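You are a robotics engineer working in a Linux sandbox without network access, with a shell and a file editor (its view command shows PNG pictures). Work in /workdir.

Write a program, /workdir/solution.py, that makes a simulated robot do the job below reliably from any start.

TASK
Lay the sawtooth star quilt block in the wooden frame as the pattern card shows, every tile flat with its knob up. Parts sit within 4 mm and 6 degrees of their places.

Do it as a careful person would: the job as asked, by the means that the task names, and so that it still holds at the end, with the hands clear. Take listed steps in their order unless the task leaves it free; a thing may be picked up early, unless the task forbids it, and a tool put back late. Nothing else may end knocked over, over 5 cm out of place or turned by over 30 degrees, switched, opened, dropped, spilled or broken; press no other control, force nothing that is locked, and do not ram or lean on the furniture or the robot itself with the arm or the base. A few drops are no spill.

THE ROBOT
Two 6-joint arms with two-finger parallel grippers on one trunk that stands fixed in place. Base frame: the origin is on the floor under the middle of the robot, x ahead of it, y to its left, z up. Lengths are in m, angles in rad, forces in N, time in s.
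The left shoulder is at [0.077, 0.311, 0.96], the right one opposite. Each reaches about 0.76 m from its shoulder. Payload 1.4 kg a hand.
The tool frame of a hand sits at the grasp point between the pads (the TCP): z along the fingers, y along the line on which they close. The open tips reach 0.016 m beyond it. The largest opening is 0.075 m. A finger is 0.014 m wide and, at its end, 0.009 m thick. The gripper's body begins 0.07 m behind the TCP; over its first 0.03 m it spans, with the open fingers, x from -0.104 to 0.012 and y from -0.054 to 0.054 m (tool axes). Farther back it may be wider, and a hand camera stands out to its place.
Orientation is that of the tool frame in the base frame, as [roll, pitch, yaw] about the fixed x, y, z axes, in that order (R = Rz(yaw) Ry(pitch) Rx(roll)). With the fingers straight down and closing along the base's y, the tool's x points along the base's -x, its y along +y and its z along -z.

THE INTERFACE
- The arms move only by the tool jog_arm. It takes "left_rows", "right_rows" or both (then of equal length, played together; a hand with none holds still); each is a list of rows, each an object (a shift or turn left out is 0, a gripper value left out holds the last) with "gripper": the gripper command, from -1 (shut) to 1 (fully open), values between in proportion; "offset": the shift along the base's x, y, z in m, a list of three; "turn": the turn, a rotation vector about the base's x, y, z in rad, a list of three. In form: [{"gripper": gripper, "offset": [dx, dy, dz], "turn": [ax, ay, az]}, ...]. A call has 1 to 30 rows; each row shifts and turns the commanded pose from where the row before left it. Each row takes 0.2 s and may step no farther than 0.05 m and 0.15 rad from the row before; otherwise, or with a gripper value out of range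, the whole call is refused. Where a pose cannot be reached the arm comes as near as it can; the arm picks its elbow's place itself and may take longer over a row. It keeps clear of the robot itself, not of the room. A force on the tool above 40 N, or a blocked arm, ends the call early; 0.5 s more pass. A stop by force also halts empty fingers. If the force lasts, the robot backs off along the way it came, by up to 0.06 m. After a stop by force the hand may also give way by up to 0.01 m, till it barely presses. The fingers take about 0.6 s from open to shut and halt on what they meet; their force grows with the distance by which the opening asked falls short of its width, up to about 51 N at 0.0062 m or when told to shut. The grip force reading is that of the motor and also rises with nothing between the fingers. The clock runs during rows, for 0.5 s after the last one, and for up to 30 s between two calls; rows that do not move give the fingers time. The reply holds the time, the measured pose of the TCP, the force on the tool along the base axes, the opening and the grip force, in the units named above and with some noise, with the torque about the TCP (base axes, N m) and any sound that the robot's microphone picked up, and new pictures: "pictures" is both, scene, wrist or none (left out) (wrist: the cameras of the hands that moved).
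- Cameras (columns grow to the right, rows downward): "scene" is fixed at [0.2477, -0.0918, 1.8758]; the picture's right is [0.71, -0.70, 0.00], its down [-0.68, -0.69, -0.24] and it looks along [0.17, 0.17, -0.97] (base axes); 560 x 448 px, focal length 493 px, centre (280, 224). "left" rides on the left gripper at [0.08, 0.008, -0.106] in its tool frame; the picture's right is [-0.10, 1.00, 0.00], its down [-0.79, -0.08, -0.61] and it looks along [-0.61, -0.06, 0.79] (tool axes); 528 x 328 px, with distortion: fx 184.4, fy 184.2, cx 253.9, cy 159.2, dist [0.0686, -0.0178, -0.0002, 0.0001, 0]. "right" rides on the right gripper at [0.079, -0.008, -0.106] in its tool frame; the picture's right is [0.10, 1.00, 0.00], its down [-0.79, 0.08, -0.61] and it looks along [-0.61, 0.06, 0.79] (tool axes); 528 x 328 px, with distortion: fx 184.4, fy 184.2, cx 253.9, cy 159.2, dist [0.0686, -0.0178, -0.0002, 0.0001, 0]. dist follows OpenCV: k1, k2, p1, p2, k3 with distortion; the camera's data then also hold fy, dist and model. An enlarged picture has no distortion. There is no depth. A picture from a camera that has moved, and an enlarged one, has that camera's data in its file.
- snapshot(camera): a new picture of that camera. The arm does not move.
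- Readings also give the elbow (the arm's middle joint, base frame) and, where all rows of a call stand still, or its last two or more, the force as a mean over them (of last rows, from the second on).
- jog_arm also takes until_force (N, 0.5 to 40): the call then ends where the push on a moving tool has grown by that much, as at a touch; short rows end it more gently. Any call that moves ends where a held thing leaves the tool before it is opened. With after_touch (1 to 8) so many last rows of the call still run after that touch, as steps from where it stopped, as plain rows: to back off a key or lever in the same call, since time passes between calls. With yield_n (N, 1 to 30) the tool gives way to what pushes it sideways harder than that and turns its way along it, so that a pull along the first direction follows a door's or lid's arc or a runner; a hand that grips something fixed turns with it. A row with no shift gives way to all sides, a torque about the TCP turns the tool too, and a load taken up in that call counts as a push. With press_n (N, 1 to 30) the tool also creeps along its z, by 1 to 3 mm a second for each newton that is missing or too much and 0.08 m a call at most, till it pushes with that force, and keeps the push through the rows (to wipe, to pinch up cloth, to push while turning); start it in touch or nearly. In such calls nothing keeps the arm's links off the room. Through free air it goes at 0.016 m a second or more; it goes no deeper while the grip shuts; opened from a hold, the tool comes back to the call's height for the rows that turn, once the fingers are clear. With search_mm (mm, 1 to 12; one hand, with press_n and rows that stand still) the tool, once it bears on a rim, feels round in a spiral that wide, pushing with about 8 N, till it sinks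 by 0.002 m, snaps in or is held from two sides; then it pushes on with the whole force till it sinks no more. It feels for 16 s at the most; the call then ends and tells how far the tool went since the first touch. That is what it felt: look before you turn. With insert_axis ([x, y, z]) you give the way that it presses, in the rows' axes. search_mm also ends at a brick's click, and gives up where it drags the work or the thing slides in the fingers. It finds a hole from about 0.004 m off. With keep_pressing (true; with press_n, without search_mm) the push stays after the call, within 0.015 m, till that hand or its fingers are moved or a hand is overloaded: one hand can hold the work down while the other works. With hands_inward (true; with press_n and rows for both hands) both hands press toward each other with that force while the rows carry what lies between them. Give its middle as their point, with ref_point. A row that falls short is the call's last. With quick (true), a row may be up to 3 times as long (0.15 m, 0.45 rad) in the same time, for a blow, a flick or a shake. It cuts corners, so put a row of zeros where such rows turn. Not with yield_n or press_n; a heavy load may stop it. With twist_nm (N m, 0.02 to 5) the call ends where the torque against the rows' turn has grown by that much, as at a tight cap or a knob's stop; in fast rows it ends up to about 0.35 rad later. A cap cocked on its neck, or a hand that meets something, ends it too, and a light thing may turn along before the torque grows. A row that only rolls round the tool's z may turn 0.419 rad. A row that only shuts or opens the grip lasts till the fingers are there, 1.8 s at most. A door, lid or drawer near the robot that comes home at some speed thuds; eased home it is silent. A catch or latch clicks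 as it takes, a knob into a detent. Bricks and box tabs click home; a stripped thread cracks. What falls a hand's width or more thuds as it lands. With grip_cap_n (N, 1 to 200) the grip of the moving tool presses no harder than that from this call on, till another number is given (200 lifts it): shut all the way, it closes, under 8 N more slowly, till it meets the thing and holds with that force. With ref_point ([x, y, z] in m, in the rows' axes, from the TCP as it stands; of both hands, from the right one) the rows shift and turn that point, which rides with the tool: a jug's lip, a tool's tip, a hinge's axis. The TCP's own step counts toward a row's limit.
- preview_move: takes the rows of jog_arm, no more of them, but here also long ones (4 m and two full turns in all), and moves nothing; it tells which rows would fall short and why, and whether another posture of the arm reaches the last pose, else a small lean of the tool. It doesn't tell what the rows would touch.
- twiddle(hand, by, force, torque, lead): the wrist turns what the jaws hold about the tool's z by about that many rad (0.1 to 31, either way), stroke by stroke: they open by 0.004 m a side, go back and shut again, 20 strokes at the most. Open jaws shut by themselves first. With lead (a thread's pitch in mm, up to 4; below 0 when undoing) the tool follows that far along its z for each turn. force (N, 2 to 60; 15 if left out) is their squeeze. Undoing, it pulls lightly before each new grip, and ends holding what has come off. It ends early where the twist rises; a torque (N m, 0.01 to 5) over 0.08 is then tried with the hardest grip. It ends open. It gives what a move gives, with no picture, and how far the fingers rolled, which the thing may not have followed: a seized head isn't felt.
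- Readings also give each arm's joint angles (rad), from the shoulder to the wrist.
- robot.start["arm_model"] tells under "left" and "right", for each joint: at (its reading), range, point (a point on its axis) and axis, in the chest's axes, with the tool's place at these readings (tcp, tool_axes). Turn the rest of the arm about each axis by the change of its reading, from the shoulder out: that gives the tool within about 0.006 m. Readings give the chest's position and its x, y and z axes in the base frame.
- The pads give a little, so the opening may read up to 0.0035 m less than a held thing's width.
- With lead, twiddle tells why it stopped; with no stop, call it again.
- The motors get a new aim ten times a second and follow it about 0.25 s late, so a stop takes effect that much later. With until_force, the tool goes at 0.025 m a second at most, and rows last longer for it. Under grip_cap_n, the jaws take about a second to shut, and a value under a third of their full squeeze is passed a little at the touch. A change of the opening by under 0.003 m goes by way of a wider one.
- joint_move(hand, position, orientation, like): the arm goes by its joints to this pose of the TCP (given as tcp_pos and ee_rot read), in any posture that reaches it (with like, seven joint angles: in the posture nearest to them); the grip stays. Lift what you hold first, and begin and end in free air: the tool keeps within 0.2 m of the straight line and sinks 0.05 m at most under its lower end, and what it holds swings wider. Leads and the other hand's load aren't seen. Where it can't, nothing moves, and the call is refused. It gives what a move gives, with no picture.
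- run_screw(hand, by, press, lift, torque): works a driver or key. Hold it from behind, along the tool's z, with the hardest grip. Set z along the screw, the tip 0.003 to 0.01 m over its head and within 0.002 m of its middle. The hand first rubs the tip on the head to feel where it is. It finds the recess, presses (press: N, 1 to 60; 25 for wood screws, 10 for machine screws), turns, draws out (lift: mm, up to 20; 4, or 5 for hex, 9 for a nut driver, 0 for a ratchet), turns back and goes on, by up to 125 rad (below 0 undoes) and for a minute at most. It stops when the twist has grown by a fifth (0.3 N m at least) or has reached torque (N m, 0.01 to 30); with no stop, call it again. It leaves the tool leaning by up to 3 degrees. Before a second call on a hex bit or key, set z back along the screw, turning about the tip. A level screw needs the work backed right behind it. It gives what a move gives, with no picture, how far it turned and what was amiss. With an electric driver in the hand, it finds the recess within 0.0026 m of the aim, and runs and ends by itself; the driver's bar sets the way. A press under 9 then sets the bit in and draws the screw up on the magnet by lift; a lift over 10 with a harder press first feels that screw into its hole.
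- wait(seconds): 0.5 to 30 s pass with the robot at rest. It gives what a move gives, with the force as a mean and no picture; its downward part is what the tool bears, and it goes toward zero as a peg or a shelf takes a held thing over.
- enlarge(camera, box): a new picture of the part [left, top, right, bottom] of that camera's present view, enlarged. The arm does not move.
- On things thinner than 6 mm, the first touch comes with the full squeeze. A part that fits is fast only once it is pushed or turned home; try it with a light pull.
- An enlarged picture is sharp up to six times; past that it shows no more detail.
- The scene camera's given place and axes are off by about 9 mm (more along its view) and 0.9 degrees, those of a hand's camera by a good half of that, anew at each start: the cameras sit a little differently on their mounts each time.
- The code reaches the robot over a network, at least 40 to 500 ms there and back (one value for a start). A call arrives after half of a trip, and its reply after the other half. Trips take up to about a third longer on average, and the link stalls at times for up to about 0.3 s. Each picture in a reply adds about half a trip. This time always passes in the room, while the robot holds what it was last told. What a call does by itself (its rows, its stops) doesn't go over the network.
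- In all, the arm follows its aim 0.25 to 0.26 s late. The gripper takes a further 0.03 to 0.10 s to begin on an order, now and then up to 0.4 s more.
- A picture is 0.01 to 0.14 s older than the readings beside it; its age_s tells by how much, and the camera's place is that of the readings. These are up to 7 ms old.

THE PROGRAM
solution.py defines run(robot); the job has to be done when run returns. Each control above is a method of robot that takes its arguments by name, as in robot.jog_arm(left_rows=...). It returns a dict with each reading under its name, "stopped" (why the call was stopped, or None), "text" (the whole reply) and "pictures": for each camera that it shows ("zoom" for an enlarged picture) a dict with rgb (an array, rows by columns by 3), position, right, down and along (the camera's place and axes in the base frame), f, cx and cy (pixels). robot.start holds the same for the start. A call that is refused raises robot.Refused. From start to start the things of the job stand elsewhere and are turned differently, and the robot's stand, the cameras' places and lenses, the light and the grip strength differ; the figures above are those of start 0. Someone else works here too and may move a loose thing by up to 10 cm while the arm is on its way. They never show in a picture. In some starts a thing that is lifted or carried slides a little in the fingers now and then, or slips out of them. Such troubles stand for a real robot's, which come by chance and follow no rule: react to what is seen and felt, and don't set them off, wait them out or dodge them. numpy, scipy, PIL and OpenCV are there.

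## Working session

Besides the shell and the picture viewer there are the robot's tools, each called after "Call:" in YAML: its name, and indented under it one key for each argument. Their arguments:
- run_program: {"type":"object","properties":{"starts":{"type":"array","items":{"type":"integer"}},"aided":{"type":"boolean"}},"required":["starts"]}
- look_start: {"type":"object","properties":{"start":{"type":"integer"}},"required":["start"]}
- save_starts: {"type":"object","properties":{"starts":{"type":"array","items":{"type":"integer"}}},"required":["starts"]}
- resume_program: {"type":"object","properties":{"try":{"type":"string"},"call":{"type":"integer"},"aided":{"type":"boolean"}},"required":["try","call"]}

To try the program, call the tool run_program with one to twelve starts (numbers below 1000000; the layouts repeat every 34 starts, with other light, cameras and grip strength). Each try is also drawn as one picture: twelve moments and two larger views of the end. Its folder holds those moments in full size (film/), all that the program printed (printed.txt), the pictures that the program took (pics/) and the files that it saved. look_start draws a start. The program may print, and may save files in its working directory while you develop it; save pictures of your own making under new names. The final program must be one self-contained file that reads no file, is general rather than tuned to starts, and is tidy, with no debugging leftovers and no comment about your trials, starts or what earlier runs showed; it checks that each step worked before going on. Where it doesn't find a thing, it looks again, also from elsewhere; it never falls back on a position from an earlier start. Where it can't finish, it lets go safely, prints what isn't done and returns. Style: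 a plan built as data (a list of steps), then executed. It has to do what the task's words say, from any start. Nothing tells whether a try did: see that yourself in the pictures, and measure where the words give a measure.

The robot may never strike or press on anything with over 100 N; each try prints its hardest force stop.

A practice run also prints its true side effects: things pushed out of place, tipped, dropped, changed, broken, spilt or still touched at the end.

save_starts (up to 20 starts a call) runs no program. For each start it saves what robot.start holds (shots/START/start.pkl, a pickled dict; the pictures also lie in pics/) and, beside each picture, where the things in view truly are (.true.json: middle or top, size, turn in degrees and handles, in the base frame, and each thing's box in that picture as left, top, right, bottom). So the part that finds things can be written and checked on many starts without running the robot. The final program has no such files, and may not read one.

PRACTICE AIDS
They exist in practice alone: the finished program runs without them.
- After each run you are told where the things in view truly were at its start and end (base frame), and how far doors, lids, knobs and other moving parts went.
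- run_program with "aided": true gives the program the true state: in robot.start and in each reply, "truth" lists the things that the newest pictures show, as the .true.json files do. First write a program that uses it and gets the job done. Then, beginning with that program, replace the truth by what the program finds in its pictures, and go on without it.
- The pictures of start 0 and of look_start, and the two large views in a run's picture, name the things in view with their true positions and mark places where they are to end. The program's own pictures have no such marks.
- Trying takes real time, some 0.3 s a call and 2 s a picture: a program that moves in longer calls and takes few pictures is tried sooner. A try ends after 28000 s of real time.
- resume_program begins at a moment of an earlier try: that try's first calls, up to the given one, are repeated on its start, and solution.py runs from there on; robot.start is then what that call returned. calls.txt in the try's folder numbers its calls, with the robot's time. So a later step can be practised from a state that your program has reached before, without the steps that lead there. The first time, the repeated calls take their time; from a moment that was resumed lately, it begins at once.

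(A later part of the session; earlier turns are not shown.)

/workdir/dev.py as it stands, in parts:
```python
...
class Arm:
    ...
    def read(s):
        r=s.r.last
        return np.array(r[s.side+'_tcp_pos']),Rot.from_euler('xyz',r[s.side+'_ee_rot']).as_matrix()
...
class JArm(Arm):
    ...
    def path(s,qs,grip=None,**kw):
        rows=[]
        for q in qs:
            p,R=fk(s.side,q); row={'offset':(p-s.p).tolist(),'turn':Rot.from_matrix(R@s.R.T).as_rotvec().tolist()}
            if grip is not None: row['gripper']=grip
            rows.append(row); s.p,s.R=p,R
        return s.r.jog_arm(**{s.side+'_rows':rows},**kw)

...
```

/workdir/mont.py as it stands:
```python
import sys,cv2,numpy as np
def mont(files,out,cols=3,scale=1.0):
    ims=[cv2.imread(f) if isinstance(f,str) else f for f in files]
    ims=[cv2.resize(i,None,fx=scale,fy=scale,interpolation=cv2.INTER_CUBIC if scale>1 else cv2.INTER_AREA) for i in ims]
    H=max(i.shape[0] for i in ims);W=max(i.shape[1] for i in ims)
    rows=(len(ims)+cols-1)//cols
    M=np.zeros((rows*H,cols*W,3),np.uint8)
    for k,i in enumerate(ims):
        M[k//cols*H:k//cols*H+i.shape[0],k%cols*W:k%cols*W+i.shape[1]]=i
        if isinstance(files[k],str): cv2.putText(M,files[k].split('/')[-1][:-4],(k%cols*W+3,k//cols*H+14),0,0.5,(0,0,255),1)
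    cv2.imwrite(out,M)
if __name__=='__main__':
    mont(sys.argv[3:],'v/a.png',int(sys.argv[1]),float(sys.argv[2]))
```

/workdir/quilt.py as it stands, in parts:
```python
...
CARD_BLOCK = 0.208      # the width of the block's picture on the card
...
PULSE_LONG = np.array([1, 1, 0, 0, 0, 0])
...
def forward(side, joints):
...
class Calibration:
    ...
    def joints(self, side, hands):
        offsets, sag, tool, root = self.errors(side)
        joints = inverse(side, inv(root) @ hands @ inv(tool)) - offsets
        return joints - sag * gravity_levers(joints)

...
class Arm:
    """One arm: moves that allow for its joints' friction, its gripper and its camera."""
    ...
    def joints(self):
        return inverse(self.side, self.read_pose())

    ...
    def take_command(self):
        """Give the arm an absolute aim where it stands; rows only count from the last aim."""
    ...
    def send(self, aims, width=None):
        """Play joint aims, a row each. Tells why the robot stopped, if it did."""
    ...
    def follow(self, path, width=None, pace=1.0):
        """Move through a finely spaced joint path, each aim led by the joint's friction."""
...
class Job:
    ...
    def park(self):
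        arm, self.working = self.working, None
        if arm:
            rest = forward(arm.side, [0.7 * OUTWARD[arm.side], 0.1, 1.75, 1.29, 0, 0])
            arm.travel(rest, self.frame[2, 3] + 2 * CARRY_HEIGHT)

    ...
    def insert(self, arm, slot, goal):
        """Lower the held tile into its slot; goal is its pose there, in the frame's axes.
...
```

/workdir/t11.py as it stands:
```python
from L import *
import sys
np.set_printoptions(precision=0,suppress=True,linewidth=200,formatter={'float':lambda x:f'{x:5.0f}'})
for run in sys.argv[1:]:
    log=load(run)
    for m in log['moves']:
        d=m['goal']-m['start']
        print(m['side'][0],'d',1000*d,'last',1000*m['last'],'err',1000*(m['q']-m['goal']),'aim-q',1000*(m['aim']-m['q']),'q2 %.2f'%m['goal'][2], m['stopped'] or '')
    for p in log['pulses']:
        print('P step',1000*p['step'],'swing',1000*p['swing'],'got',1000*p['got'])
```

```bash
cd /workdir; for s in 0 3 15 5 7 9; do echo == $s; grep -h "TROUBLE\|STOP\|laid\|missing\|take command" runs/009_start$s/dbg.txt | cut -c1-130 | awk '{printf "%s | ", $0} END {print ""}' | sed 's/  */ /g'; done
```

```text
== 0
 0.9 v-1 take command left True | 25.3 v4 take command right True | 146.7 v38 laid [-0.21 0.27 0.13] | 206.9 v51 laid [-5.71 1.37 0.72] | 277.8 v76 TROUBLE the frame is not where it was | 343.6 v96 TROUBLE the green tile does not go in | 394.7 v120 laid [-7.65 -0.4 0.12] | 485.4 v139 TROUBLE the green tile does not go in | 524.7 v148 laid [-5.64 0.49 -0.62] | 602.4 v166 laid [17.7 0.51 -0.12] | 684.2 v181 TROUBLE the red tile does not lie right | 727.0 v191 laid [ 2.26 1.16 -0.75] | 766.9 v199 TROUBLE the red tile does not lie right | 804.3 v208 TROUBLE the red tile does not lie right | 846.5 v219 laid [ 2.21 -0.83 1.26] | 898.5 v230 laid [-7.88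 0.12 0.59] | 955.4 v241 laid [ 9.55 -1.09 -0.67] | 976.3 v243 STOP right stopped in row 3 (right hand): the held thing left the tool; the commanded pose is now the measured one tim | 979.3 v243 TROUBLE the fingers missed the knob of a yellow tile | 980.9 v243 take command right True | 1026.1 v258 missing [0, 0, 1, 0] | 1026.1 v258 TROUBLE a yellow tile is not where it was | 1096.5 v277 TROUBLE the yellow tile does not go in | 1144.1 v294 TROUBLE the yellow tile does not go in | 1185.7 v311 TROUBLE the yellow tile does not go in | 1227.8 v328 TROUBLE the yellow tile does not go in | 
== 3
 0.9 v-1 take command left True | 25.8 v4 take command right True | 103.4 v29 missing [0, 0, 0, 0] | 150.1 v39 laid [-1.59 0.44 0.83] | 157.2 v42 TROUBLE a green tile is not where it was | 192.3 v50 laid [11.84 -0.62 -0.46] | 245.9 v61 laid [-3.96 0.43 -0.64] | 280.0 v69 laid [ 5.18 0.53 -0.32] | 329.6 v80 TROUBLE the red tile does not lie right | 398.2 v96 TROUBLE the red tile does not lie right | 417.4 v98 TROUBLE the fingers missed the knob of a red tile | 469.9 v109 laid [-8.12 -1.14 0.23] | 563.7 v128 TROUBLE the red tile does not go in | 594.9 v136 laid [-34.86 1.06 0.15] | 643.3 v145 TROUBLE the red tile does not lie right | 682.9 v154 TROUBLE the red tile does not lie right | 739.0 v167 laid [35.22 -1.26 1.95] | 789.4 v178 laid [-4.62 -0.23 0.94] | 815.9 v184 TROUBLE the tile has shifted in the fingers | 823.0 v187 TROUBLE the tile has shifted in the fingers | 828.1 v189 TROUBLE the tile has shifted in the fingers | 833.4 v191 TROUBLE the tile has shifted in the fingers | 838.6 v193 TROUBLE the tile has shifted in the fingers | 885.4 v204 laid [-6.53 0.47 0.66] | 966.5 v223 TROUBLE the yellow tile does not go in | 1053.7 v240 TROUBLE the yellow tile does not go in | 1095.8 v249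 TROUBLE the yellow tile does not lie right | 1156.4 v262 TROUBLE the yellow tile does not lie right | 1194.9 v271 TROUBLE the yellow tile does not lie right | 1237.4 v280 TROUBLE the yellow tile does not lie right | 
== 15
 0.9 v-1 take command left True | 18.6 v4 take command right False | 23.6 v6 take command right True | 
== 5
 0.9 v-1 take command left True | 24.9 v4 take command right True | 201.9 v55 TROUBLE the green tile does not go in | 265.0 v72 TROUBLE the green tile does not go in | 324.6 v89 TROUBLE the green tile does not go in | 362.9 v106 TROUBLE the green tile does not go in | 402.5 v123 TROUBLE the green tile does not go in | 441.2 v140 TROUBLE the green tile does not go in | 
== 7
 1.5 v-1 take command left True | 28.7 v4 take command right True | 218.9 v48 TROUBLE the green tile does not go in | 246.4 v54 TROUBLE the fingers missed the knob of a green tile | 300.8 v65 laid [-0.22 0.61 0.68] | 353.9 v74 laid [ 6.54 -0.29 0.82] | 405.2 v84 laid [ 8.04 0.53 -0.58] | 442.2 v91 laid [-0.49 0.38 -0.82] | 537.0 v107 TROUBLE the red tile does not lie right | 598.7 v117 TROUBLE the red tile does not lie right | 655.0 v129 TROUBLE the red tile does not lie right | 696.5 v138 TROUBLE the red tile does not lie right | 753.6 v152 laid [4.71 0.74 0.8 ] | 854.2 v170 laid [-8.6 0.18 -0.51] | 877.0 v172 TROUBLE the fingers missed the knob of a red tile | 940.4 v186 TROUBLE the red tile does not lie right | 1049.9 v206 TROUBLE the red tile does not go in | 1137.4 v224 laid [ 0.24 0.38 -1.36] | 1250.5 v243 TROUBLE the red tile does not go in | 1291.2 v251 TROUBLE the red tile does not lie right | 1320.0 v254 TROUBLE the fingers missed the knob of a red tile | 1359.0 v262 TROUBLE the red tile does not lie right | 1398.0 v271 TROUBLE the red tile does not lie right | 1453.9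 v282 TROUBLE the red tile does not lie right | 
== 9
 1.0 v-1 take command left True | 27.0 v4 take command right True | 163.4 v40 laid [-11.56 0.58 -0.06] | 282.6 v59 TROUBLE the green tile does not go in | 357.8 v72 laid [ 3.06 -0.96 0.76] | 414.0 v83 laid [ 3.27 0.39 -0.79] | 458.4 v91 laid [ 0.06 -1.07 -1.06] | 528.8 v103 laid [-15.93 0.63 0.68] | 629.1 v122 TROUBLE the red tile does not go in | 715.9 v139 TROUBLE the red tile does not go in | 803.7 v156 TROUBLE the red tile does not go in | 918.0 v173 TROUBLE the red tile does not go in | 1035.2 v190 TROUBLE the red tile does not go in | 1130.9 v207 TROUBLE the red tile does not go in | 
```

```bash
cd /workdir; grep "insert\|grasp\|destination\|entry\|TROUBLE\|frame" runs/009_start5/dbg.txt | sed -n '9,75p' | cut -c1-150 | sed 's/  */ /g'
```

```text
 107.2 v32 grasp right 0.103 0.000 [ 1.15 1.17 0.8 1.13 0.03 -0.28]
 122.9 v36 destination True [431.41 -31.83 758.19] [ 0.66 1.18 0.79 1.16 0. -0.12]
 126.0 v37 frame 1.000 147 [ 3.48 -4.83 3.67 0.49 4.39 3.24] sd [2.64 3.07 1.79 0.08 0.09 0.28]
 126.0 v37 entry [-0.51 0. ] 1.160
 126.0 v37 insert h 18.148 18.769 off [ 40.78 -35.87 -0.06 5.63 10.68 0. ] room -4.955
 128.1 v38 frame 0.992 133 [ 4.4 2.76 1.84 -0.83 1.71 -0.02] sd [2.61 2.78 1.79 0.09 0.1 0.29]
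 128.1 v38 insert h 9.947 10.398 off [ 11.67 -13.5 5.64 1.2 4.06 0. ] room -0.673
 134.8 v39 frame 0.992 129 [ 0.94 0.35 -0.63 0.48 -1.01 1.46] sd [2.51 2.69 1.81 0.08 0.09 0.28]
 134.8 v39 insert h 0.801 2.134 off [-11.81 -19.59 2.59 1.38 -1.58 0. ] room -0.469
 141.5 v40 frame 1.000 102 [-0.54 1.76 -2.24 -0.57 -1.65 0.66] sd [3.63 3.29 2.26 0.13 0.13 0.4 ]
 141.5 v40 insert h 6.467 8.492 off [-33.38 -13.91 -6.97 -4.17 -4.8 0. ] room -3.788
 148.3 v41 frame 0.985 133 [-1.13 2.83 1.02 0.39 -0.26 1.28] sd [2.62 2.78 1.79 0.08 0.09 0.28]
 148.3 v41 insert h -0.133 1.052 off [ 11.64 -19.9 8.01 -0.1 0.96 0. ] room 0.577
 150.4 v42 frame 1.000 124 [ 0.89 1.52 -1.75 1.35 -0.09 1.07] sd [2.66 2.95 1.89 0.09 0.1 0.31]
 150.4 v42 insert h 0.423 0.578 off [ 0.36 -4.51 8.3 -2.73 -1.21 0. ] room -1.243
 157.2 v43 frame 1.000 133 [-0.69 2.43 3.03 -1.11 0.32 0.64] sd [2.57 2.76 1.73 0.08 0.09 0.28]
 157.2 v43 insert h 0.788 1.426 off [ 7.81 -13.37 6.86 -0.33 1.25 0. ] room 0.833
 159.3 v44 frame 1.000 130 [-0.04 1.67 2.25 -0.5 0.64 0.74] sd [2.54 2.76 1.77 0.08 0.09 0.28]
 159.3 v44 insert h -1.306 -0.619 off [ 4.05 -11.67 6.41 -1.36 0.33 0. ] room 0.170
 166.2 v45 frame 0.977 86 [ 1.1 -3.97 0.09 5.95 4.11 0.68] sd [5.07 5.38 2.99 0.19 0.21 0.61]
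 166.2 v46 frame 1.000 123 [-0.63 1.29 0.62 4.45 2.94 0.03] sd [5.1 5.36 3.02 0.15 0.18 0.54]
 166.2 v46 insert h 26.272 30.368 off [-10.4 -4.74 -4.35 -9.36 -8.26 0. ] room -7.785
 169.9 v47 frame 0.604 96 [-29.89 3.76 -10.85 -2.75 -6.5 -1.46] sd [12.95 16.23 8.94 0.25 0.57 2.01]
 169.9 v48 frame 0.994 176 [ 0.88 -5.96 -1.01 -0.01 -0.08 2.19] sd [2.98 3.02 1.99 0.09 0.09 0.24]
 169.9 v48 insert h 2.618 3.171 off [-5.44 -8.77 3.01 -2.31 -2.82 0. ] room -1.727
 177.2 v49 frame 0.973 113 [ 1.7 -1.4 -0.96 0.68 0.01 0.65] sd [3.66 3.31 2.14 0.11 0.12 0.4 ]
 177.2 v49 insert h 8.900 10.735 off [-18.51 -28.08 -4.92 -2.12 -3.25 0. ] room -2.198
 184.4 v50 frame 0.678 87 [-22.36 26.33 -16.86 0.66 -5.85 -4.33] sd [5.5 7.74 4.19 0.21 0.27 0.79]
 184.4 v51 frame 0.986 138 [-40.73 53.63 -2.83 -5.58 -6.03 2.5 ] sd [4.07 4.33 2.57 0.11 0.12 0.39]
 184.4 v51 insert h 7.265 9.690 off [-12.84 13.92 1.33 -11.24 -9.87 0. ] room -9.593
 192.3 v52 frame 1.000 176 [ 0.58 2.38 11.53 2.53 2.62 0.99] sd [2.3 2.34 1.28 0.06 0.07 0.21]
 192.3 v52 insert h 8.083 13.553 off [ 69.38 -94.27 1.58 18.76 14.34 0. ] room -13.106
 195.3 v53 frame 1.000 162 [ 3.29 -3.72 4.54 1.48 2.24 -0.35] sd [2.59 2.72 1.58 0.07 0.08 0.25]
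 195.3 v53 insert h 21.634 23.920 off [ 56.6 -72.84 -0.71 16.05 12.52 0. ] room -11.316
 197.5 v54 frame 1.000 151 [ 4.52 -3.3 1.75 0.51 1.65 -0.83] sd [3.24 2.8 1.75 0.08 0.08 0.28]
 197.5 v54 insert h 23.514 25.017 off [ 55.53 -60.16 -0.18 12.96 10.28 0. ] room -9.068
 199.8 v55 frame 0.993 138 [ 5.61 -3.47 0.16 0.61 0.57 -0.9 ] sd [3.48 3.63 2.06 0.09 0.1 0.33]
 199.8 v55 insert h 27.188 29.298 off [ 76.85 -41.95 -2.54 11.41 9.68 0. ] room -8.472
 201.9 v55 TROUBLE the green tile does not go in
 203.5 v56 destination True [434.01 -27.08 755.71] [ 0.66 1.18 0.77 1.17 0.02 -0.13]
 205.5 v57 frame 1.000 154 [ 2.3 -4.2 0.14 0.05 0.07 -0.57] sd [3.35 2.8 1.78 0.08 0.09 0.27]
 205.5 v57 entry [-0.51 -0. ] 1.160
 205.5 v57 insert h 26.630 27.862 off [ 35.42 -77.02 -12.94 15.69 11.75 0. ] room -10.830
 207.8 v58 frame 1.000 140 [ 1.91 -3.78 0.69 0.28 0.49 -1.12] sd [3.51 3.66 2.08 0.09 0.1 0.33]
 207.8 v58 insert h 31.498 31.982 off [ 37.55 -63.83 -5.79 12.33 10.21 0. ] room -9.135
 210.0 v59 frame 1.000 154 [ 2.61 -3.31 0.32 0.36 -0.32 -0.36] sd [3.13 2.88 1.71 0.08 0.09 0.28]
 210.0 v59 insert h 24.015 25.150 off [ 42.92 -65.55 -3.26 13.58 11.32 0. ] room -10.182
 212.4 v60 frame 0.987 159 [ 5.04 -4.02 -0.81 0.01 -0.27 -0.55] sd [2.86 2.79 1.66 0.08 0.09 0.27]
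 212.4 v60 insert h 23.027 24.190 off [ 40.89 -65.11 -3.46 12.94 10.81 0. ] room -9.680
 214.8 v61 frame 0.988 160 [ 2.01 -3.74 0.25 -0.19 0.27 0.06] sd [2.55 2.7 1.6 0.08 0.08 0.25]
 214.8 v61 insert h 18.292 19.821 off [ 34.65 -65.37 -4.57 14.08 11.44 0. ] room -10.340
 217.3 v62 frame 1.000 145 [ 0.52 -1.07 0.84 0.88 0.7 1.01] sd [3.38 3.46 1.97 0.09 0.1 0.31]
 217.3 v62 insert h 27.806 28.339 off [ 39.47 -65.02 -3.14 13.14 10.69 0. ] room -9.556
 219.6 v63 frame 1.000 137 [ 1.58 -1.33 0.37 -0.3 -0.22 -0.85] sd [3.6 3.75 2.14 0.09 0.11 0.34]
 219.6 v63 insert h 30.984 31.315 off [ 38.02 -60.27 -1.39 11.64 9.33 0. ] room -8.160
 221.8 v64 frame 1.000 153 [-0.54 -2.45 0.1 -0.51 -0.27 -0.51] sd [2.36 2.4 1.52 0.07 0.07 0.23]
 221.8 v64 insert h 7.359 8.676 off [ 16.54 -42.67 -4.23 10.23 7.43 0. ] room -6.355
 228.3 v65 frame 0.975 159 [-0.08 2.41 -1. -1.18 -1.01 1.32] sd [2.21 2.16 1.43 0.07 0.07 0.21]
 228.3 v65 insert h 0.052 1.230 off [ -3.46 -24.07 -3.1 11.13 6.7 0. ] room -5.612
 235.1 v66 frame 0.986 146 [-1.12 2.47 -2.55 0.11 -1.36 0.72] sd [2.34 2.49 1.65 0.08 0.08 0.24]
 235.1 v66 insert h 4.227 6.575 off [-23.18 9.54 -6.46 7.34 4.75 0. ] room -3.723
 241.7 v67 frame 0.980 152 [ 0.1 0.35 -3.5 0.72 -1.21 0.73] sd [2.14 2.25 1.59 0.07 0.08 0.22]
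 241.7 v67 insert h 0.493 2.884 off [-25.84 19.79 1.39 7.53 5.25 0. ] room -4.055
 248.5 v68 frame 0.994 163 [-0.26 0.82 3.65 -0.51 1.43 1.06] sd [2.02 2.16 1.42 0.07 0.08 0.2 ]
 248.5 v68 insert h 1.317 3.681 off [-21.23 21. 1.8 12.6 10. 0. ] room -8.815
 250.9 v69 frame 1.000 137 [-0.14 1. 1.47 -1.08 -0.22 -0.09] sd [3.38 3.14 1.98 0.09 0.1 0.32]
 250.9 v69 insert h 20.420 20.675 off [ 25.63 -37.29 -0.84 6.69 5.64 0. ] room -4.478
```

```bash
cd /workdir; python3 t11.py 009_start5 | sed 's/\[//g; s/\]//g' > /tmp/o.txt; grep -v '^P' /tmp/o.txt | sed -n '17,45p'; grep '^P' /tmp/o.txt | sed -n '1,50p'
```

```text
r d   269   -38    58   -17    -1    93 last    29    -4     6    -2    -0    10 err    -3    -7    -8    11     3     5 aim-q    10   -25    21   -32    -9    11 q2 1.78 
r d  1570  1055  -981   -94    14  -374 last     3     7    18   -25     0    -1 err     4    -7    14    -6    18    -3 aim-q     3    33    -1   -15   -16   -13 q2 0.79 
r d    -1    53   -15   -21   -25     4 last    -0    10    -4    -3    -5     1 err    -2     1   -15    -2    -0     2 aim-q    -1    25    -6   -19   -17    14 q2 0.79 
r d    -0   -15   -90   105    -0    -0 last    -0    -0   -12    12    -0    -0 err    -2     2   -25     6    -1    -2 aim-q     2   -34     4    15     1     1 q2 0.60 
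r d  -487   -50   133   -45   -19   165 last     0     3    28   -31     0     0 err    -2    -1     9    -6     1    -7 aim-q     2    27     4   -15    -1     8 q2 0.71 
r d     6     6    27   -50    11     6 last     1     1     5    -9     2     1 err    -3    -1    -6     6    -2     3 aim-q    10    27    19   -27    19    13 q2 0.75 
r d     2   -96   283  -130   -11     6 last     0    -5    20    -9    -1     1 err     1    22   -35    13    -1     5 aim-q     3   -54    48   -34   -16    11 q2 0.67 
r d     0   -62    48   -85    -1     0 last     0     2    27   -29     0     0 err     1    -7    26    20    -0    -0 aim-q     2    33   -13   -41     1     8 q2 0.69 
r d    -0    -1   -10   -35     1     1 last     0     3    27   -30     0     0 err     2    -0     2    26    -1    -2 aim-q     2    26    11   -47     1    10 q2 0.70 
r d    -3    -5     8   -35     8    -2 last     0     3    23   -26     0     0 err     1     6   -21    36    -6    -3 aim-q     2    20    34   -57     7    10 q2 0.71 
r d   -12     7    61   -90    36   -11 last    -2     2    10   -16     7    -2 err     2    -2     1    30    -6   -13 aim-q    -9    28    12   -51    23    -3 q2 0.76 
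r d    -0   -10   -39    50    -0    -0 last    -0    -2    -8    10    -0    -0 err    -0   -33    26     7    -1    -0 aim-q    -1     1   -47    14     1    -2 q2 0.72 
r d     7    43   -50   -12   -20    24 last     0     2    17   -19     0     0 err    -1   -26    43     7     8   -12 aim-q     3    52   -30   -28    -7    17 q2 0.69 
r d     5    26   -40   -13   -17    20 last     0     2    22   -25     0     0 err    -3   -25    18    14    10   -13 aim-q     6    51    -5   -35   -10    20 q2 0.70 
r d     3    29   -23   -14    -8    10 last     0     2    16   -18     0     0 err    -4   -22    40     8     5    -8 aim-q     6    48   -27   -29    -5    13 q2 0.69 
r d     3    13   -25   -16    -5     7 last     0     2    22   -25     0     0 err    -4   -12    27    13     5    -6 aim-q     6    38   -14   -34    -4    12 q2 0.71 
r d     3     7   -17   -19    -6     8 last     0     3    22   -25     0     0 err    -1    -4    32    12     4    -7 aim-q     4    30   -19   -33    -4    14 q2 0.72 
r d     5    13   -50     1   -11    11 last     0     3    28   -30     0     0 err    -4   -17     9    18    10   -11 aim-q     8    43     4   -39   -10    19 q2 0.70 
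r d     3    22   -27   -13    -7     8 last     0     1    18   -19     0     0 err    -3   -20    20    17     8    -6 aim-q     6    46    -7   -38    -8    11 q2 0.68 
r d     3    33    26   -66    -6     5 last     1     7     4   -12    -1     1 err    -0   -28    59    -5     4    -4 aim-q     7    54   -46   -16   -21    20 q2 0.73 
r d     2   140  -349   237    -4     0 last     0     1    25   -26     0     0 err    -3   -16    47   -24     4    -3 aim-q     6    42   -34     3    -4     9 q2 0.67 
r d     1    11    28   -44    -2     3 last     0     2     5    -8    -0     1 err     0    -6    36     8     1    -3 aim-q     6    32   -23   -29   -18    19 q2 0.75 
r d     3    37  -176    85    -9     3 last     0     2    26   -28     0     0 err    -1   -35    42    -4     7    -4 aim-q     4    61   -29   -17    -6    11 q2 0.68 
r d    -2    35   -36    -6     5    -2 last     0     2    17   -18     0     0 err     0   -35    59    -1    -3    -6 aim-q     2    61   -46   -20     4    10 q2 0.69 
r d    -0    -1    -6     7    -0    -0 last    -0    -0    -1     1    -0    -0 err     1   -27    19     5    -2    -2 aim-q    -1     6   -40    16     2     2 q2 0.74 
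r d  -124  -187   406  -254    40  1456 last     0    11    16   -26     0     0 err    -1   -23    39     8     6   -16 aim-q     4    49   -26   -29    -6    24 q2 1.17 
r d     4    11   -11   -44   -12    21 last     0    10    14   -24     0     0 err    -4   -17    15    17    11   -17 aim-q     8    43    -2   -38   -11    26 q2 1.20 
r d     2     7     4   -34   -10    18 last     0     8    11   -19    -0     0 err    -2    -7    22    19    10   -15 aim-q     6    33    -9   -40   -10    23 q2 1.21 
r d     4    15   -40    -3   -12    13 last     0    10    14   -24     0     0 err    -2   -23    34     7    12   -11 aim-q     7    49   -21   -28   -12    22 q2 1.20 
P step     0    15     0     8    -2     0 swing     0    52     0    50   -33     0 got    -0    19   -44    15    -0    -2
P step     0     0    22     0     0     0 swing     0     0    72     0     0     0 got    -0    -2   -26     6    -1     0
P step     0    16    22    17     0     1 swing     0    51    76    67     0    26 got     0    -0     5     9     1     2
P step     0    21    21    11     0     0 swing     0    59    78    58     0     0 got    -1    18   -17    11     1    -2
P step     0     0    22     1     0     0 swing     0     0    84    33     0     0 got     2    -2   -27     9    -2     2
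P step     0    16    22    17    -3     0 swing     0    57    88    68   -39     0 got     2    21    30    14    -5     1
P step     0    14     0   -12    14    -4 swing     0    53     0   -58    66   -33 got    -2     7     3    -5    12    -4
P step     0     6     0    -9     7     0 swing     0    48     0   -54    51     0 got     0    16   -15    -2     5     0
P step     0     0     0     4     0     3 swing     0     0     0    40     0    29 got    -1    -1     2    -2     0     4
P step     0     0     0     5     3    -7 swing     0     0     0    45    42   -38 got     0    -1    -1    10     3    -6
P step     0    -4     0     0   -11     0 swing     0   -41     0     0   -58     0 got    -0     4    -8     5   -12    -0
P step     0    -3     0     0     0     5 swing     0   -44     0     0     0    32 got    -1    -7     6    -6    -1     2
P step     0     0     0     2     6    -4 swing     0     0     0    34    51   -33 got     1     4   -15     7     6    -2
P step     0     5     0     6     0    -3 swing     0    43     0    39     0   -32 got    -1    15   -36    14     3    -5
P step     0    12     0    21    -9     8 swing     0    45     0    75   -50    41 got     2     5   -41    15    -9    11
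P step     0    17     0    22    -3     0 swing     0    53     0    80   -33     0 got     0    33     1    24    -2     2
P step     0    -4     0    10    -4     0 swing     0   -43     0    49   -37     0 got    -0    -6     9    -1    -3    -0
P step     0    -3     0     5     0     0 swing     0   -42     0    39     0     0 got    -1    -4     8    -2    -0    -1
P step     0    14     0     0     0     0 swing     0    46     0     0     0     0 got    -2     9   -22     2    -1    -1
P step     0    -5     0    10     5    -7 swing     0   -43     0    56    48   -40 got    -0    -2    -1     8     5    -7
P step     0     0     0     3     0     0 swing     0     0     0    40     0     0 got     2    -6   -21     8     0     1
P step     0    14     0     8    -4     0 swing     0    49     0    50   -39     0 got    -0    27    18    -8    -5    -2
P step     0   -21     0     5     0     4 swing     0   -59     0    45     0    29 got     2   -27    22    -5    -3     7
P step     0    15     0     0     0     0 swing     0    46     0     0     0     0 got     2     7    -7    -1     0    -0
P step     0    -9     0     3     7    -5 swing     0   -46     0    45    52   -36 got    -2     2   -33    12     8    -2
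P step     0     6     0    13     3    -5 swing     0    41     0    67    40   -39 got    -2    30   -44    22     2    -5
P step     0     0     0    20     6    -2 swing     0     0     0    79    49   -34 got     1     6   -72    33     4    -4
P step     0    19     0    22     0     0 swing     0    49     0    80     0     0 got     1    25  -108    37     1    -1
P step     0     0     0    12    -4     0 swing     0     0     0    52   -39     0 got    -1     2   -38    35    -1    -1
P step     0    18     0     3     0    -2 swing     0    45     0    24     0   -32 got     1    32   -31    13    -1    -1
P step     0     3     0     9     0    -3 swing     0    27     0    36     0   -34 got    -2    28   -63    32     1    -5
P step     0     7     0    17     5     3 swing     0    27     0    55    48    24 got     1    29   -63    43     4     2
P step     0    16     0    12    -8     6 swing     0    31     0    43   -55    32 got    -1     7   -69     4   -10     3
P step     0    18     0    22     2     2 swing     0    37     0    71    40    25 got    -2    15   -27     1     3     1
P step     0    10    19    22     4     0 swing     0    31    78    75    44     0 got     1    70   -31    30     7     0
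P step     0    -6     0    22     0    -1 swing     0   -47     0    71     0   -29 got    -0     4   -63    28     3    -2
P step     0     6     0    22    -2     0 swing     0    23     0    67   -35     0 got     1   -86   210   -67    -2    -2
P step     0    -3     0     1    -5     0 swing     0   -48     0    19   -44     0 got    -2   -58    91    -5    -5     0
P step     0     3     0   -22     2     0 swing     0    25     0   -92    34     0 got     0     1    26    10    -2    -1
P step     0    -3     0   -22     1     0 swing     0   -44     0   -96    38     0 got     2   -45    62   -24     3     0
P step     0     3     0   -22     0     0 swing     0    25     0   -93     0     0 got    -1     1    17     1     1    -3
P step     0    -2     0   -22     0     2 swing     0   -39     0   -97     0    27 got    -3   -23    17   -15     1     0
P step     0     4     0   -22     2     2 swing     0    27     0  -101    38    28 got     0    -0    17   -18     3    -0
P step     0     0     0   -22     0     5 swing     0     0     0  -105     0    36 got     3    -2    22   -16     1     2
P step     0    -5     0   -22    -4     2 swing     0   -38     0  -109   -41    34 got    -0   -33    22   -21    -5    -0
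P step     0     6     0   -22     0    -1 swing     0    31     0  -109     0   -27 got     0     3    13   -13    -0    -4
P step     0     0     0   -22     0     1 swing     0     0     0  -109     0    35 got    -1    -3    16   -11    -0    -1
P step     0    -2     0   -22     0     4 swing     0   -31     0  -109     0    41 got    -2   -11     7   -14     1     1
P step     0     3     0   -22    -3     5 swing     0    30     0  -109   -38    46 got    -0    -2    10    -8    -4     5
P step     0     0     0   -22     0     2 swing     0     0     0  -109     0    40 got    -1     2    -3    -8     1     0
```

```bash
cd /workdir
cat > solution.py <<'EOF'
import sys; sys.path.insert(0,'/workdir')
from quilt import *
np.set_printoptions(precision=0,suppress=True,linewidth=200,formatter={'float':lambda x:f'{x:5.0f}'})
def run(robot):
    job=Job(robot); arm=job.arms[1]; out=open('exp.txt','w')
    def P(*a): print(*a,file=out,flush=True)
    def notes():
        return ' | '.join(l for l in arm.link.readings['text'].split('\n') if not l.startswith(('left_','right_','chest','time_s')))
    def state(tag):
        ja=np.array(arm.link.readings['right_joint angles'])[[0,1,3,4,5,6]]
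        P(tag,'aim-q',1000*(arm.aim-arm.joints),'ja-q',1000*(ja-arm.joints-[0,0,0,0,np.pi/2,0]),'q2 %.3f'%arm.joints[2],notes())
    def where():
        for d in ([1,0,0],[0,0,1]):
            r=robot.preview_move(right_rows=[{'offset':d}]); P('   preview',r['text'].replace('\n',' | ')[:400], 1000*forward('right',arm.aim)[:3,3])
    def go(q):
        arm.follow(np.linspace(arm.joints,q,30)); state('go')
    def both(q):
        res=[]
        for s in (1,-1):
            arm.send([q+s*0.06,q+s*0.06,q+s*0.04,q+s*0.02,q+s*.01,q,q]); res.append(arm.joints-q)
        P('BOTH centre',500*(res[0]+res[1]),'half',500*(res[0]-res[1]),'q2',q[2],notes())
    arm.take_command(); P(arm.link.readings['text']); state('start'); where()
    ref=np.array([0.3,0.4,1.6,1.0,0,0])
    go(ref); both(ref)
    for q2 in (1.0,0.8,0.7,0.6,0.5):
        q=np.array([0.66,1.43-0.55*q2,q2,1.1,0,-0.12])
        go(q); both(q); where()
        for j,sw in ((3,0.06),(3,-0.06),(1,0.05),(1,-0.05),(2,0.05),(2,-0.05)):
            s=np.eye(6)[j]*sw; before=arm.joints
            arm.send([q,q+s*PULSE_LONG,q+s,q]); state(f'pulse {j} {sw}')
        both(q)
        go(ref); both(ref)
EOF
```

```text
(no output)
```

Call:
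run_program:
  starts: [5]

```text
start 5: the program ran to its end; ended at 133 s after 86 calls; force stops 0; side effects: none; picture: runs/010_start5/film.png
truly, at the start (base frame, m): quilt block frame middle [0.37, -0.09, 0.755], turned -90.0 degrees; square tile middle [0.274, 0.122, 0.76], turned 127.0 degrees; square tile middle [0.542, -0.157, 0.76], turned 111.0 degrees; square tile middle [0.602, 0.052, 0.752], turned -19.0 degrees; square tile middle [0.249, -0.38, 0.76], turned 135.0 degrees; large triangle tile middle [0.552, -0.077, 0.76], turned 153.0 degrees; large triangle tile middle [0.387, -0.267, 0.76], turned -21.0 degrees; large triangle tile middle [0.53, 0.271, 0.757], turned 87.0 degrees; large triangle tile middle [0.501, -0.365, 0.76], turned 94.0 degrees; small triangle tile middle [0.276, 0.335, 0.752], turned -144.0 degrees; small triangle tile middle [0.615, -0.345, 0.752], turned 3.0 degrees; small triangle tile middle [0.274, 0.244, 0.76], turned -146.0 degrees; small triangle tile middle [0.634, -0.428, 0.752], turned 38.0 degrees; small triangle tile middle [0.434, -0.413, 0.76], turned 174.0 degrees; small triangle tile middle [0.362, 0.08, 0.76], turned 160.0 degrees; small triangle tile middle [0.32, -0.47, 0.752], turned -90.0 degrees
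truly, at the end (base frame, m): quilt block frame middle [0.37, -0.09, 0.755], turned -90.0 degrees; square tile middle [0.274, 0.122, 0.76], turned 127.0 degrees; square tile middle [0.542, -0.157, 0.76], turned 111.0 degrees; square tile middle [0.602, 0.052, 0.752], turned -19.0 degrees; square tile middle [0.249, -0.38, 0.76], turned 135.0 degrees; large triangle tile middle [0.552, -0.077, 0.76], turned 153.0 degrees; large triangle tile middle [0.387, -0.267, 0.76], turned -21.0 degrees; large triangle tile middle [0.53, 0.271, 0.757], turned 87.0 degrees; large triangle tile middle [0.501, -0.365, 0.76], turned 94.0 degrees; small triangle tile middle [0.276, 0.335, 0.752], turned -144.0 degrees; small triangle tile middle [0.615, -0.345, 0.752], turned 3.0 degrees; small triangle tile middle [0.274, 0.244, 0.76], turned -146.0 degrees; small triangle tile middle [0.634, -0.428, 0.752], turned 38.0 degrees; small triangle tile middle [0.434, -0.413, 0.76], turned 174.0 degrees; small triangle tile middle [0.362, 0.08, 0.76], turned 160.0 degrees; small triangle tile middle [0.32, -0.47, 0.752], turned -90.0 degrees
```

```bash
cd /workdir; cat runs/010_start5/exp.txt | sed 's/\[//g; s/\]//g' | cut -c1-330
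```

```text
time_s: 0.8
left_tcp_pos: 0.2713, 0.0446, 0.9651
left_ee_rot: -3.14, 0.019, 3.126
left_ft_force: 0.0, 0.6, -0.6
left_moment: 0.0, -0.03, 0.03
left_gripper_width: 0.0748
left_finger_force: 0.1
left_joint angles: 0.792, 0.33, 0.0, 1.496, 1.3, 1.583, 0.777
left_elbow: 0.1314, 0.2233, 1.2087
right_tcp_pos: 0.2885, -0.275, 0.9629
right_ee_rot: 3.138, 0.022, -3.138
right_ft_force: 0.4, 0.6, -0.5
right_moment: -0.01, 0.02, 0.03
right_gripper_width: 0.0751
right_finger_force: 0.0
right_joint angles: 0.091, -0.012, 0.0, 1.901, 1.23, 1.569, 0.087
right_elbow: 0.0779, -0.2968, 1.2258
chest position: -0.0, 0.0, 0.96
chest axes: 1.0, 0.0, 0.0, 0.0, 1.0, 0.0, 0.0, 0.0, 1.0
start aim-q     1    -3    -3     1     0    -1 ja-q    -0    -0    -1     1    -3    -0 q2 1.902 
   preview right hand would fall short: row 1 (row 1: joint 4 at its end (1 is at the shoulder); short by 0.812 m and 0.0 rad; no clear posture reaches the last pose from here)   289  -275   964
   preview right hand would fall short: row 1 (row 1: joint 4 at its end (1 is at the shoulder); short by 0.925 m and 0.0 rad; no clear posture reaches the last pose from here)   289  -275   964
go aim-q     6    17   -15   -23    -8   -19 ja-q     1    -1     1    -0    -7     0 q2 1.594 right joints allow a turn about the tool's z of: 2.094, -2.094
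BOTH centre    -2     5     5    -2     1    -2 half     9    27    21    19    20    15 q2 1.6 right joints allow a turn about the tool's z of: 2.094, -2.094
go aim-q    72   119  -136    52    20   -36 ja-q     0    -2     2    -3     7     1 q2 1.115 right hand out of reach, approached as far as the arm can: row 6 (row 6: the arm would meet the other arm; short by 0.011 m and 0.035 rad) | right joints allow a turn about the tool's z of: 2.269, 0.0
BOTH centre   -68   -94    98   -32    -5     3 half     3    -0    19     1     3    15 q2 1.0 right hand out of reach, approached as far as the arm can: row 7 (row 7: the arm would meet the other arm; short by 0.005 m and 0.017 rad) | right joints allow a turn about the tool's z of: 2.269, 0.0
   preview right hand would fall short: row 1 (row 1: joint 4 at its end (1 is at the shoulder); short by 0.941 m and 0.0 rad; no clear posture reaches the last pose from here)   435   -16   867
   preview right hand would fall short: row 1 (row 1: the arm would meet the other arm; short by 0.998 m and 0.0 rad; no clear posture reaches the last pose from here)   435   -16   867
pulse 3 0.06 aim-q    71    94   -78     2     8    13 ja-q     1     1     1    -0    15     0 q2 1.078 right joints allow a turn about the tool's z of: 2.269, 0.0
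pulse 3 -0.06 aim-q    70    94   -81     8     7    13 ja-q     0     1    -1     1    14    -0 q2 1.081 right joints allow a turn about the tool's z of: 2.269, 0.0
pulse 1 0.05 aim-q    70    47   -81     8     5    11 ja-q     0     1    -1     1    12     2 q2 1.081 right joints allow a turn about the tool's z of: 2.269, 0.0
pulse 1 -0.05 aim-q    70    49   -83     7     5     9 ja-q     0     2    -3     1    10    -0 q2 1.083 right hand out of reach, approached as far as the arm can: row 2 (row 2: the arm would meet the other arm; short by 0.017 m and 0.035 rad) | right joints allow a turn about the tool's z of: 2.269, 0.0
pulse 2 0.05 aim-q    71    46   -90     4     5     9 ja-q     1    -1     3    -2    10     0 q2 1.090 right joints allow a turn about the tool's z of: 2.269, 0.0
pulse 2 -0.05 aim-q    71    48   -93     7     4    10 ja-q     1     1     0     1    10     1 q2 1.093 right hand out of reach, approached as far as the arm can: row 3 (row 3: the arm would meet the other arm; short by 0.017 m and 0.052 rad) | right joints allow a turn about the tool's z of: 2.269, 0.0
BOTH centre   -73   -65    76   -11    -7   -13 half     3    18    16     5     2     3 q2 1.0 right joints allow a turn about the tool's z of: 2.269, 0.0
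go aim-q    80   -19    44   -74     2    37 ja-q     0     0    -0    -1   -29    -0 q2 1.569 right joints allow a turn about the tool's z of: 2.094, -2.094
BOTH centre   -89   -18   -38    58    12   -25 half     7    13    19    16    19    12 q2 1.6 right joints allow a turn about the tool's z of: 2.094, -2.094
go aim-q    69   118  -122    22    -1   -20 ja-q    -1     1    -0     1   -27    -1 q2 0.901 right joints allow a turn about the tool's z of: 2.269, 0.0
BOTH centre   -55   -85    88     0     8    -6 half     1    -1     5     1     6    11 q2 0.8 right hand out of reach, approached as far as the arm can: row 7 (row 7: the arm would meet the other arm; short by 0.003 m and 0.0 rad) | right joints allow a turn about the tool's z of: 2.269, 0.0
   preview right hand would fall short: row 1 (row 1: the arm can't take that pose from this posture; short by 0.965 m and 0.0 rad; no clear posture reaches the last pose from here)   466     9   867
   preview right hand would fall short: row 1 (row 1: joint 4 at its end (1 is at the shoulder); short by 0.926 m and 0.0 rad; no clear posture reaches the last pose from here)   466     9   867
pulse 3 0.06 aim-q    56    87   -97   -18    -9    14 ja-q     0     1    -2     1   -20    -2 q2 0.897 right joints allow a turn about the tool's z of: 2.269, 0.0
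pulse 3 -0.06 aim-q    57    84   -92    -6   -12    16 ja-q     1    -2     3    -3   -24     0 q2 0.892 right joints allow a turn about the tool's z of: 2.269, 0.0
pulse 1 0.05 aim-q    56    33   -90    -6   -12    15 ja-q    -0    -1    -0    -1   -24    -1 q2 0.890 right joints allow a turn about the tool's z of: 2.269, 0.0
pulse 1 -0.05 aim-q    56    36   -53   -17   -12    16 ja-q    -0    -1     2    -0   -24     2 q2 0.853 right joints allow a turn about the tool's z of: 2.269, 0.0
pulse 2 0.05 aim-q    55    37   -78   -17   -13    16 ja-q     1     0    -0     0   -25     0 q2 0.878 right joints allow a turn about the tool's z of: 2.269, 0.0
pulse 2 -0.05 aim-q    54    37   -52   -16   -11    15 ja-q     0     0     1    -1   -22     1 q2 0.852 right joints allow a turn about the tool's z of: 2.269, 0.0
BOTH centre   -57   -53    70     2    11   -15 half     2    17   -21    16     2     0 q2 0.8 right joints allow a turn about the tool's z of: 2.269, 0.0
go aim-q    78   -25    16   -78   -21    55 ja-q     1    -0    -0     1    -8     1 q2 1.597 right joints allow a turn about the tool's z of: 2.094, -2.094
BOTH centre   -83    -9     9    52    30   -38 half     9    26    19    23    18    17 q2 1.6 right joints allow a turn about the tool's z of: 2.094, -2.094
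go aim-q    62   105  -136    17   -34   -11 ja-q     1     1    -2     1   -35    -1 q2 0.815 right joints allow a turn about the tool's z of: 2.269, 0.0
BOTH centre   -54   -77    96     7     3   -19 half    -1    -2    19    -3    14    14 q2 0.7 right hand out of reach, approached as far as the arm can: row 7 (row 7: the arm would meet the other arm; short by 0.003 m and 0.0 rad) | right joints allow a turn about the tool's z of: 2.269, 0.0
   preview right hand would fall short: row 1 (row 1: the arm can't take that pose from this posture; short by 0.975 m and 0.0 rad; no clear posture reaches the last pose from here)   481    20   867
   preview right hand would fall short: row 1 (row 1: joint 4 at its end (1 is at the shoulder); short by 0.943 m and 0.0 rad; no clear posture reaches the last pose from here)   481    20   867
pulse 3 0.06 aim-q    53    72   -84   -30     7    31 ja-q    -0    -1    -0    -1    12    -1 q2 0.784 right joints allow a turn about the tool's z of: 2.269, 0.0
pulse 3 -0.06 aim-q    52    65   -84   -26     5    30 ja-q    -1     1    -2     1    10     0 q2 0.784 right hand out of reach, approached as far as the arm can: row 3 (row 3: the arm would meet the other arm; short by 0.005 m and 0.017 rad) | right joints allow a turn about the tool's z of: 2.269, 0.0
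pulse 1 0.05 aim-q    52    19   -86   -14     4    31 ja-q    -1     2    -2     1     9     1 q2 0.786 right hand out of reach, approached as far as the arm can: row 4 (row 4: the arm would meet the other arm; short by 0.012 m and 0.017 rad) | right joints allow a turn about the tool's z of: 2.269, 0.0
pulse 1 -0.05 aim-q    52    18   -85   -14     4    31 ja-q    -1     1    -3     1     9     1 q2 0.785 right hand out of reach, approached as far as the arm can: row 2 (row 2: the arm would meet the other arm; short by 0.026 m and 0.052 rad) | right joints allow a turn about the tool's z of: 2.269, 0.0
pulse 2 0.05 aim-q    52    15  -105    -5     4    32 ja-q     1     0    -0     0     9     2 q2 0.805 right joints allow a turn about the tool's z of: 2.269, 0.0
pulse 2 -0.05 aim-q    52    13   -79    -4     4    30 ja-q     1    -4     6    -4     9     0 q2 0.779 right joints allow a turn about the tool's z of: 2.269, 0.0
BOTH centre   -54   -23    82   -12    -5   -32 half     3     8     3    14     1     2 q2 0.7 right joints allow a turn about the tool's z of: 2.269, 0.0
go aim-q    72   -84    23   -44    -4    68 ja-q    -1    -0    -0    -0   -31     0 q2 1.590 right joints allow a turn about the tool's z of: 2.094, -2.094
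BOTH centre   -78    49     2    17    16   -50 half     5    27    12    24    19    11 q2 1.6 right joints allow a turn about the tool's z of: 2.094, -2.094
go aim-q    56    59  -117    27    -9     5 ja-q     0    -1     2    -0   -28    -0 q2 0.696 right joints allow a turn about the tool's z of: 2.269, 0.0
BOTH centre   -51   -31    79    -4     8   -36 half     2     0    12     2     6    15 q2 0.6 right joints allow a turn about the tool's z of: 2.269, 0.0
   preview right hand would fall short: row 1 (row 1: the arm can't take that pose from this posture; short by 0.983 m and 0.0 rad; no clear posture reaches the last pose from here)   494    30   867
   preview right hand would fall short: row 1 (row 1: the arm would meet the other arm; short by 0.988 m and 0.0 rad; no clear posture reaches the last pose from here)   494    30   867
pulse 3 0.06 aim-q    53    30   -88   -19    -4    48 ja-q    -0    -0     0    -2    -8    -1 q2 0.688 right joints allow a turn about the tool's z of: 2.269, 0.0
pulse 3 -0.06 aim-q    52    32   -94    -1    -7    49 ja-q     1     0    -3    -0   -11     1 q2 0.694 right joints allow a turn about the tool's z of: 2.269, 0.0
pulse 1 0.05 aim-q    50   -13   -90    -2    -6    48 ja-q    -1    -1     1    -1   -11     0 q2 0.690 right joints allow a turn about the tool's z of: 2.269, 0.0
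pulse 1 -0.05 aim-q    50   -14   -87    -4    -6    48 ja-q    -1    -2     4    -3   -11    -0 q2 0.687 right hand out of reach, approached as far as the arm can: row 2 (row 2: the arm would meet the other arm; short by 0.026 m and 0.052 rad) | right joints allow a turn about the tool's z of: 2.269, 0.0
pulse 2 0.05 aim-q    51   -15  -112    -4    -6    48 ja-q    -0    -1     2    -1   -11     0 q2 0.712 right joints allow a turn about the tool's z of: 2.269, 0.0
pulse 2 -0.05 aim-q    51   -14  -105    -5    -9    47 ja-q    -0    -0    -0     0   -18    -1 q2 0.705 right hand out of reach, approached as far as the arm can: row 3 (row 3: the arm would meet the other arm; short by 0.009 m and 0.017 rad) | right joints allow a turn about the tool's z of: 2.269, 0.0
BOTH centre   -52   -30   119   -22     7   -48 half     1    42   -11    25     4     2 q2 0.6 right hand out of reach, approached as far as the arm can: row 7 (row 7: the arm would meet the other arm; short by 0.003 m and 0.0 rad) | right joints allow a turn about the tool's z of: 2.269, 0.0
go aim-q    77   -74    12   -43    -7    90 ja-q     0     0    -1    -1     0     1 q2 1.601 right joints allow a turn about the tool's z of: 2.094, -2.094
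BOTH centre   -81    46     5    15    23   -72 half     8    32     9    25    17    12 q2 1.6 right joints allow a turn about the tool's z of: 2.094, -2.094
go aim-q    55    81  -168    61   -20    19 ja-q    -1     1    -1     1   -21    -2 q2 0.647 right joints allow a turn about the tool's z of: 2.269, 0.0
BOTH centre   -47   -48   128   -33     2   -50 half    -1    -2    10    -1     8    15 q2 0.5 right joints allow a turn about the tool's z of: 2.269, 0.0
   preview right hand would fall short: row 1 (row 1: the arm can't take that pose from this posture; short by 0.988 m and 0.0 rad; no clear posture reaches the last pose from here)   506    40   867
   preview right hand would fall short: row 1 (row 1: the arm would meet the other arm; short by 1.001 m and 0.0 rad; no clear posture reaches the last pose from here)   506    40   867
pulse 3 0.06 aim-q    46    31  -104    -3     6    64 ja-q    -0     2    -2     0    11    -1 q2 0.604 right joints allow a turn about the tool's z of: 2.269, 0.0
pulse 3 -0.06 aim-q    46    23  -119    11     3    64 ja-q    -0    -1     2    -0     5     1 q2 0.619 right joints allow a turn about the tool's z of: 2.269, 0.0
pulse 1 0.05 aim-q    46   -31   -86     2     2    64 ja-q    -0    -3     6    -4     4    -1 q2 0.586 right joints allow a turn about the tool's z of: 2.269, 0.0
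pulse 1 -0.05 aim-q    46   -23   -88     2     1    66 ja-q     0     0    -2     2     3     1 q2 0.588 right hand out of reach, approached as far as the arm can: row 2 (row 2: the arm would meet the other arm; short by 0.022 m and 0.035 rad) | right joints allow a turn about the tool's z of: 2.269, 0.0
pulse 2 0.05 aim-q    45   -12   -58    -5     2    65 ja-q    -1     2    -5     3     5    -0 q2 0.558 right joints allow a turn about the tool's z of: 2.269, 0.0
pulse 2 -0.05 aim-q    46    -6   -47    -4     2    63 ja-q    -0     1    -2     3     5    -2 q2 0.547 right hand out of reach, approached as far as the arm can: row 3 (row 3: the arm would meet the other arm; short by 0.009 m and 0.017 rad) | right joints allow a turn about the tool's z of: 2.269, 0.0
BOTH centre   -48     8    37    12    -3   -65 half     3     2     1    -3     0     2 q2 0.5 right joints allow a turn about the tool's z of: 2.269, 0.0
go aim-q    61   -91    58   -65    -9    96 ja-q    -0    -0     0     1   -26     0 q2 1.555 right joints allow a turn about the tool's z of: 2.094, -2.094
BOTH centre   -67    50   -18    28    14   -79 half    10    26    18    23    17    14 q2 1.6 right joints allow a turn about the tool's z of: 2.269, -1.92
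```

```bash
cd /workdir; python3 - <<'EOF'
s=open('solution.py').read()
s=s.replace("    arm.take_command(); P(arm.link.readings['text']); state('start'); where()\n","    job.working=job.arms[0]; job.park(); arm.take_command()\n")
s=s.replace("go(q); both(q); where()","go(q); both(q)")
s=s.replace("'chest','time_s'","'chest','time_s','right joints allow'")
s=s.replace("'ja-q',1000*(ja-arm.joints-[0,0,0,0,np.pi/2,0]),","")
s=s.replace("go(ref); both(ref)\nEOF","")
s+="""        arm.take_command()
    q=np.array([1.15,1.07,0.8,1.13,0.03,-0.28]); go(q); both(q); go(ref); both(ref)
"""
open('solution.py','w').write(s)
EOF
```

```text
(no output)
```

Call:
run_program:
  starts: [5]

```text
start 5: the program ran to its end; ended at 169 s after 87 calls; force stops 0; side effects: none; picture: runs/011_start5/film.png
truly, at the start (base frame, m): quilt block frame middle [0.37, -0.09, 0.755], turned -90.0 degrees; square tile middle [0.274, 0.122, 0.76], turned 127.0 degrees; square tile middle [0.542, -0.157, 0.76], turned 111.0 degrees; square tile middle [0.602, 0.052, 0.752], turned -19.0 degrees; square tile middle [0.249, -0.38, 0.76], turned 135.0 degrees; large triangle tile middle [0.552, -0.077, 0.76], turned 153.0 degrees; large triangle tile middle [0.387, -0.267, 0.76], turned -21.0 degrees; large triangle tile middle [0.53, 0.271, 0.757], turned 87.0 degrees; large triangle tile middle [0.501, -0.365, 0.76], turned 94.0 degrees; small triangle tile middle [0.276, 0.335, 0.752], turned -144.0 degrees; small triangle tile middle [0.615, -0.345, 0.752], turned 3.0 degrees; small triangle tile middle [0.274, 0.244, 0.76], turned -146.0 degrees; small triangle tile middle [0.634, -0.428, 0.752], turned 38.0 degrees; small triangle tile middle [0.434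, -0.413, 0.76], turned 174.0 degrees; small triangle tile middle [0.362, 0.08, 0.76], turned 160.0 degrees; small triangle tile middle [0.32, -0.47, 0.752], turned -90.0 degrees
truly, at the end (base frame, m): quilt block frame middle [0.37, -0.09, 0.755], turned -90.0 degrees; square tile middle [0.274, 0.122, 0.76], turned 127.0 degrees; square tile middle [0.542, -0.157, 0.76], turned 111.0 degrees; square tile middle [0.602, 0.052, 0.752], turned -19.0 degrees; square tile middle [0.249, -0.38, 0.76], turned 135.0 degrees; large triangle tile middle [0.552, -0.077, 0.76], turned 153.0 degrees; large triangle tile middle [0.387, -0.267, 0.76], turned -21.0 degrees; large triangle tile middle [0.53, 0.271, 0.757], turned 87.0 degrees; large triangle tile middle [0.501, -0.365, 0.76], turned 94.0 degrees; small triangle tile middle [0.276, 0.335, 0.752], turned -144.0 degrees; small triangle tile middle [0.615, -0.345, 0.752], turned 3.0 degrees; small triangle tile middle [0.274, 0.244, 0.76], turned -146.0 degrees; small triangle tile middle [0.634, -0.428, 0.752], turned 38.0 degrees; small triangle tile middle [0.434, -0.413, 0.76], turned 174.0 degrees; small triangle tile middle [0.362, 0.08, 0.76], turned 160.0 degrees; small triangle tile middle [0.32, -0.47, 0.752], turned -90.0 degrees
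```

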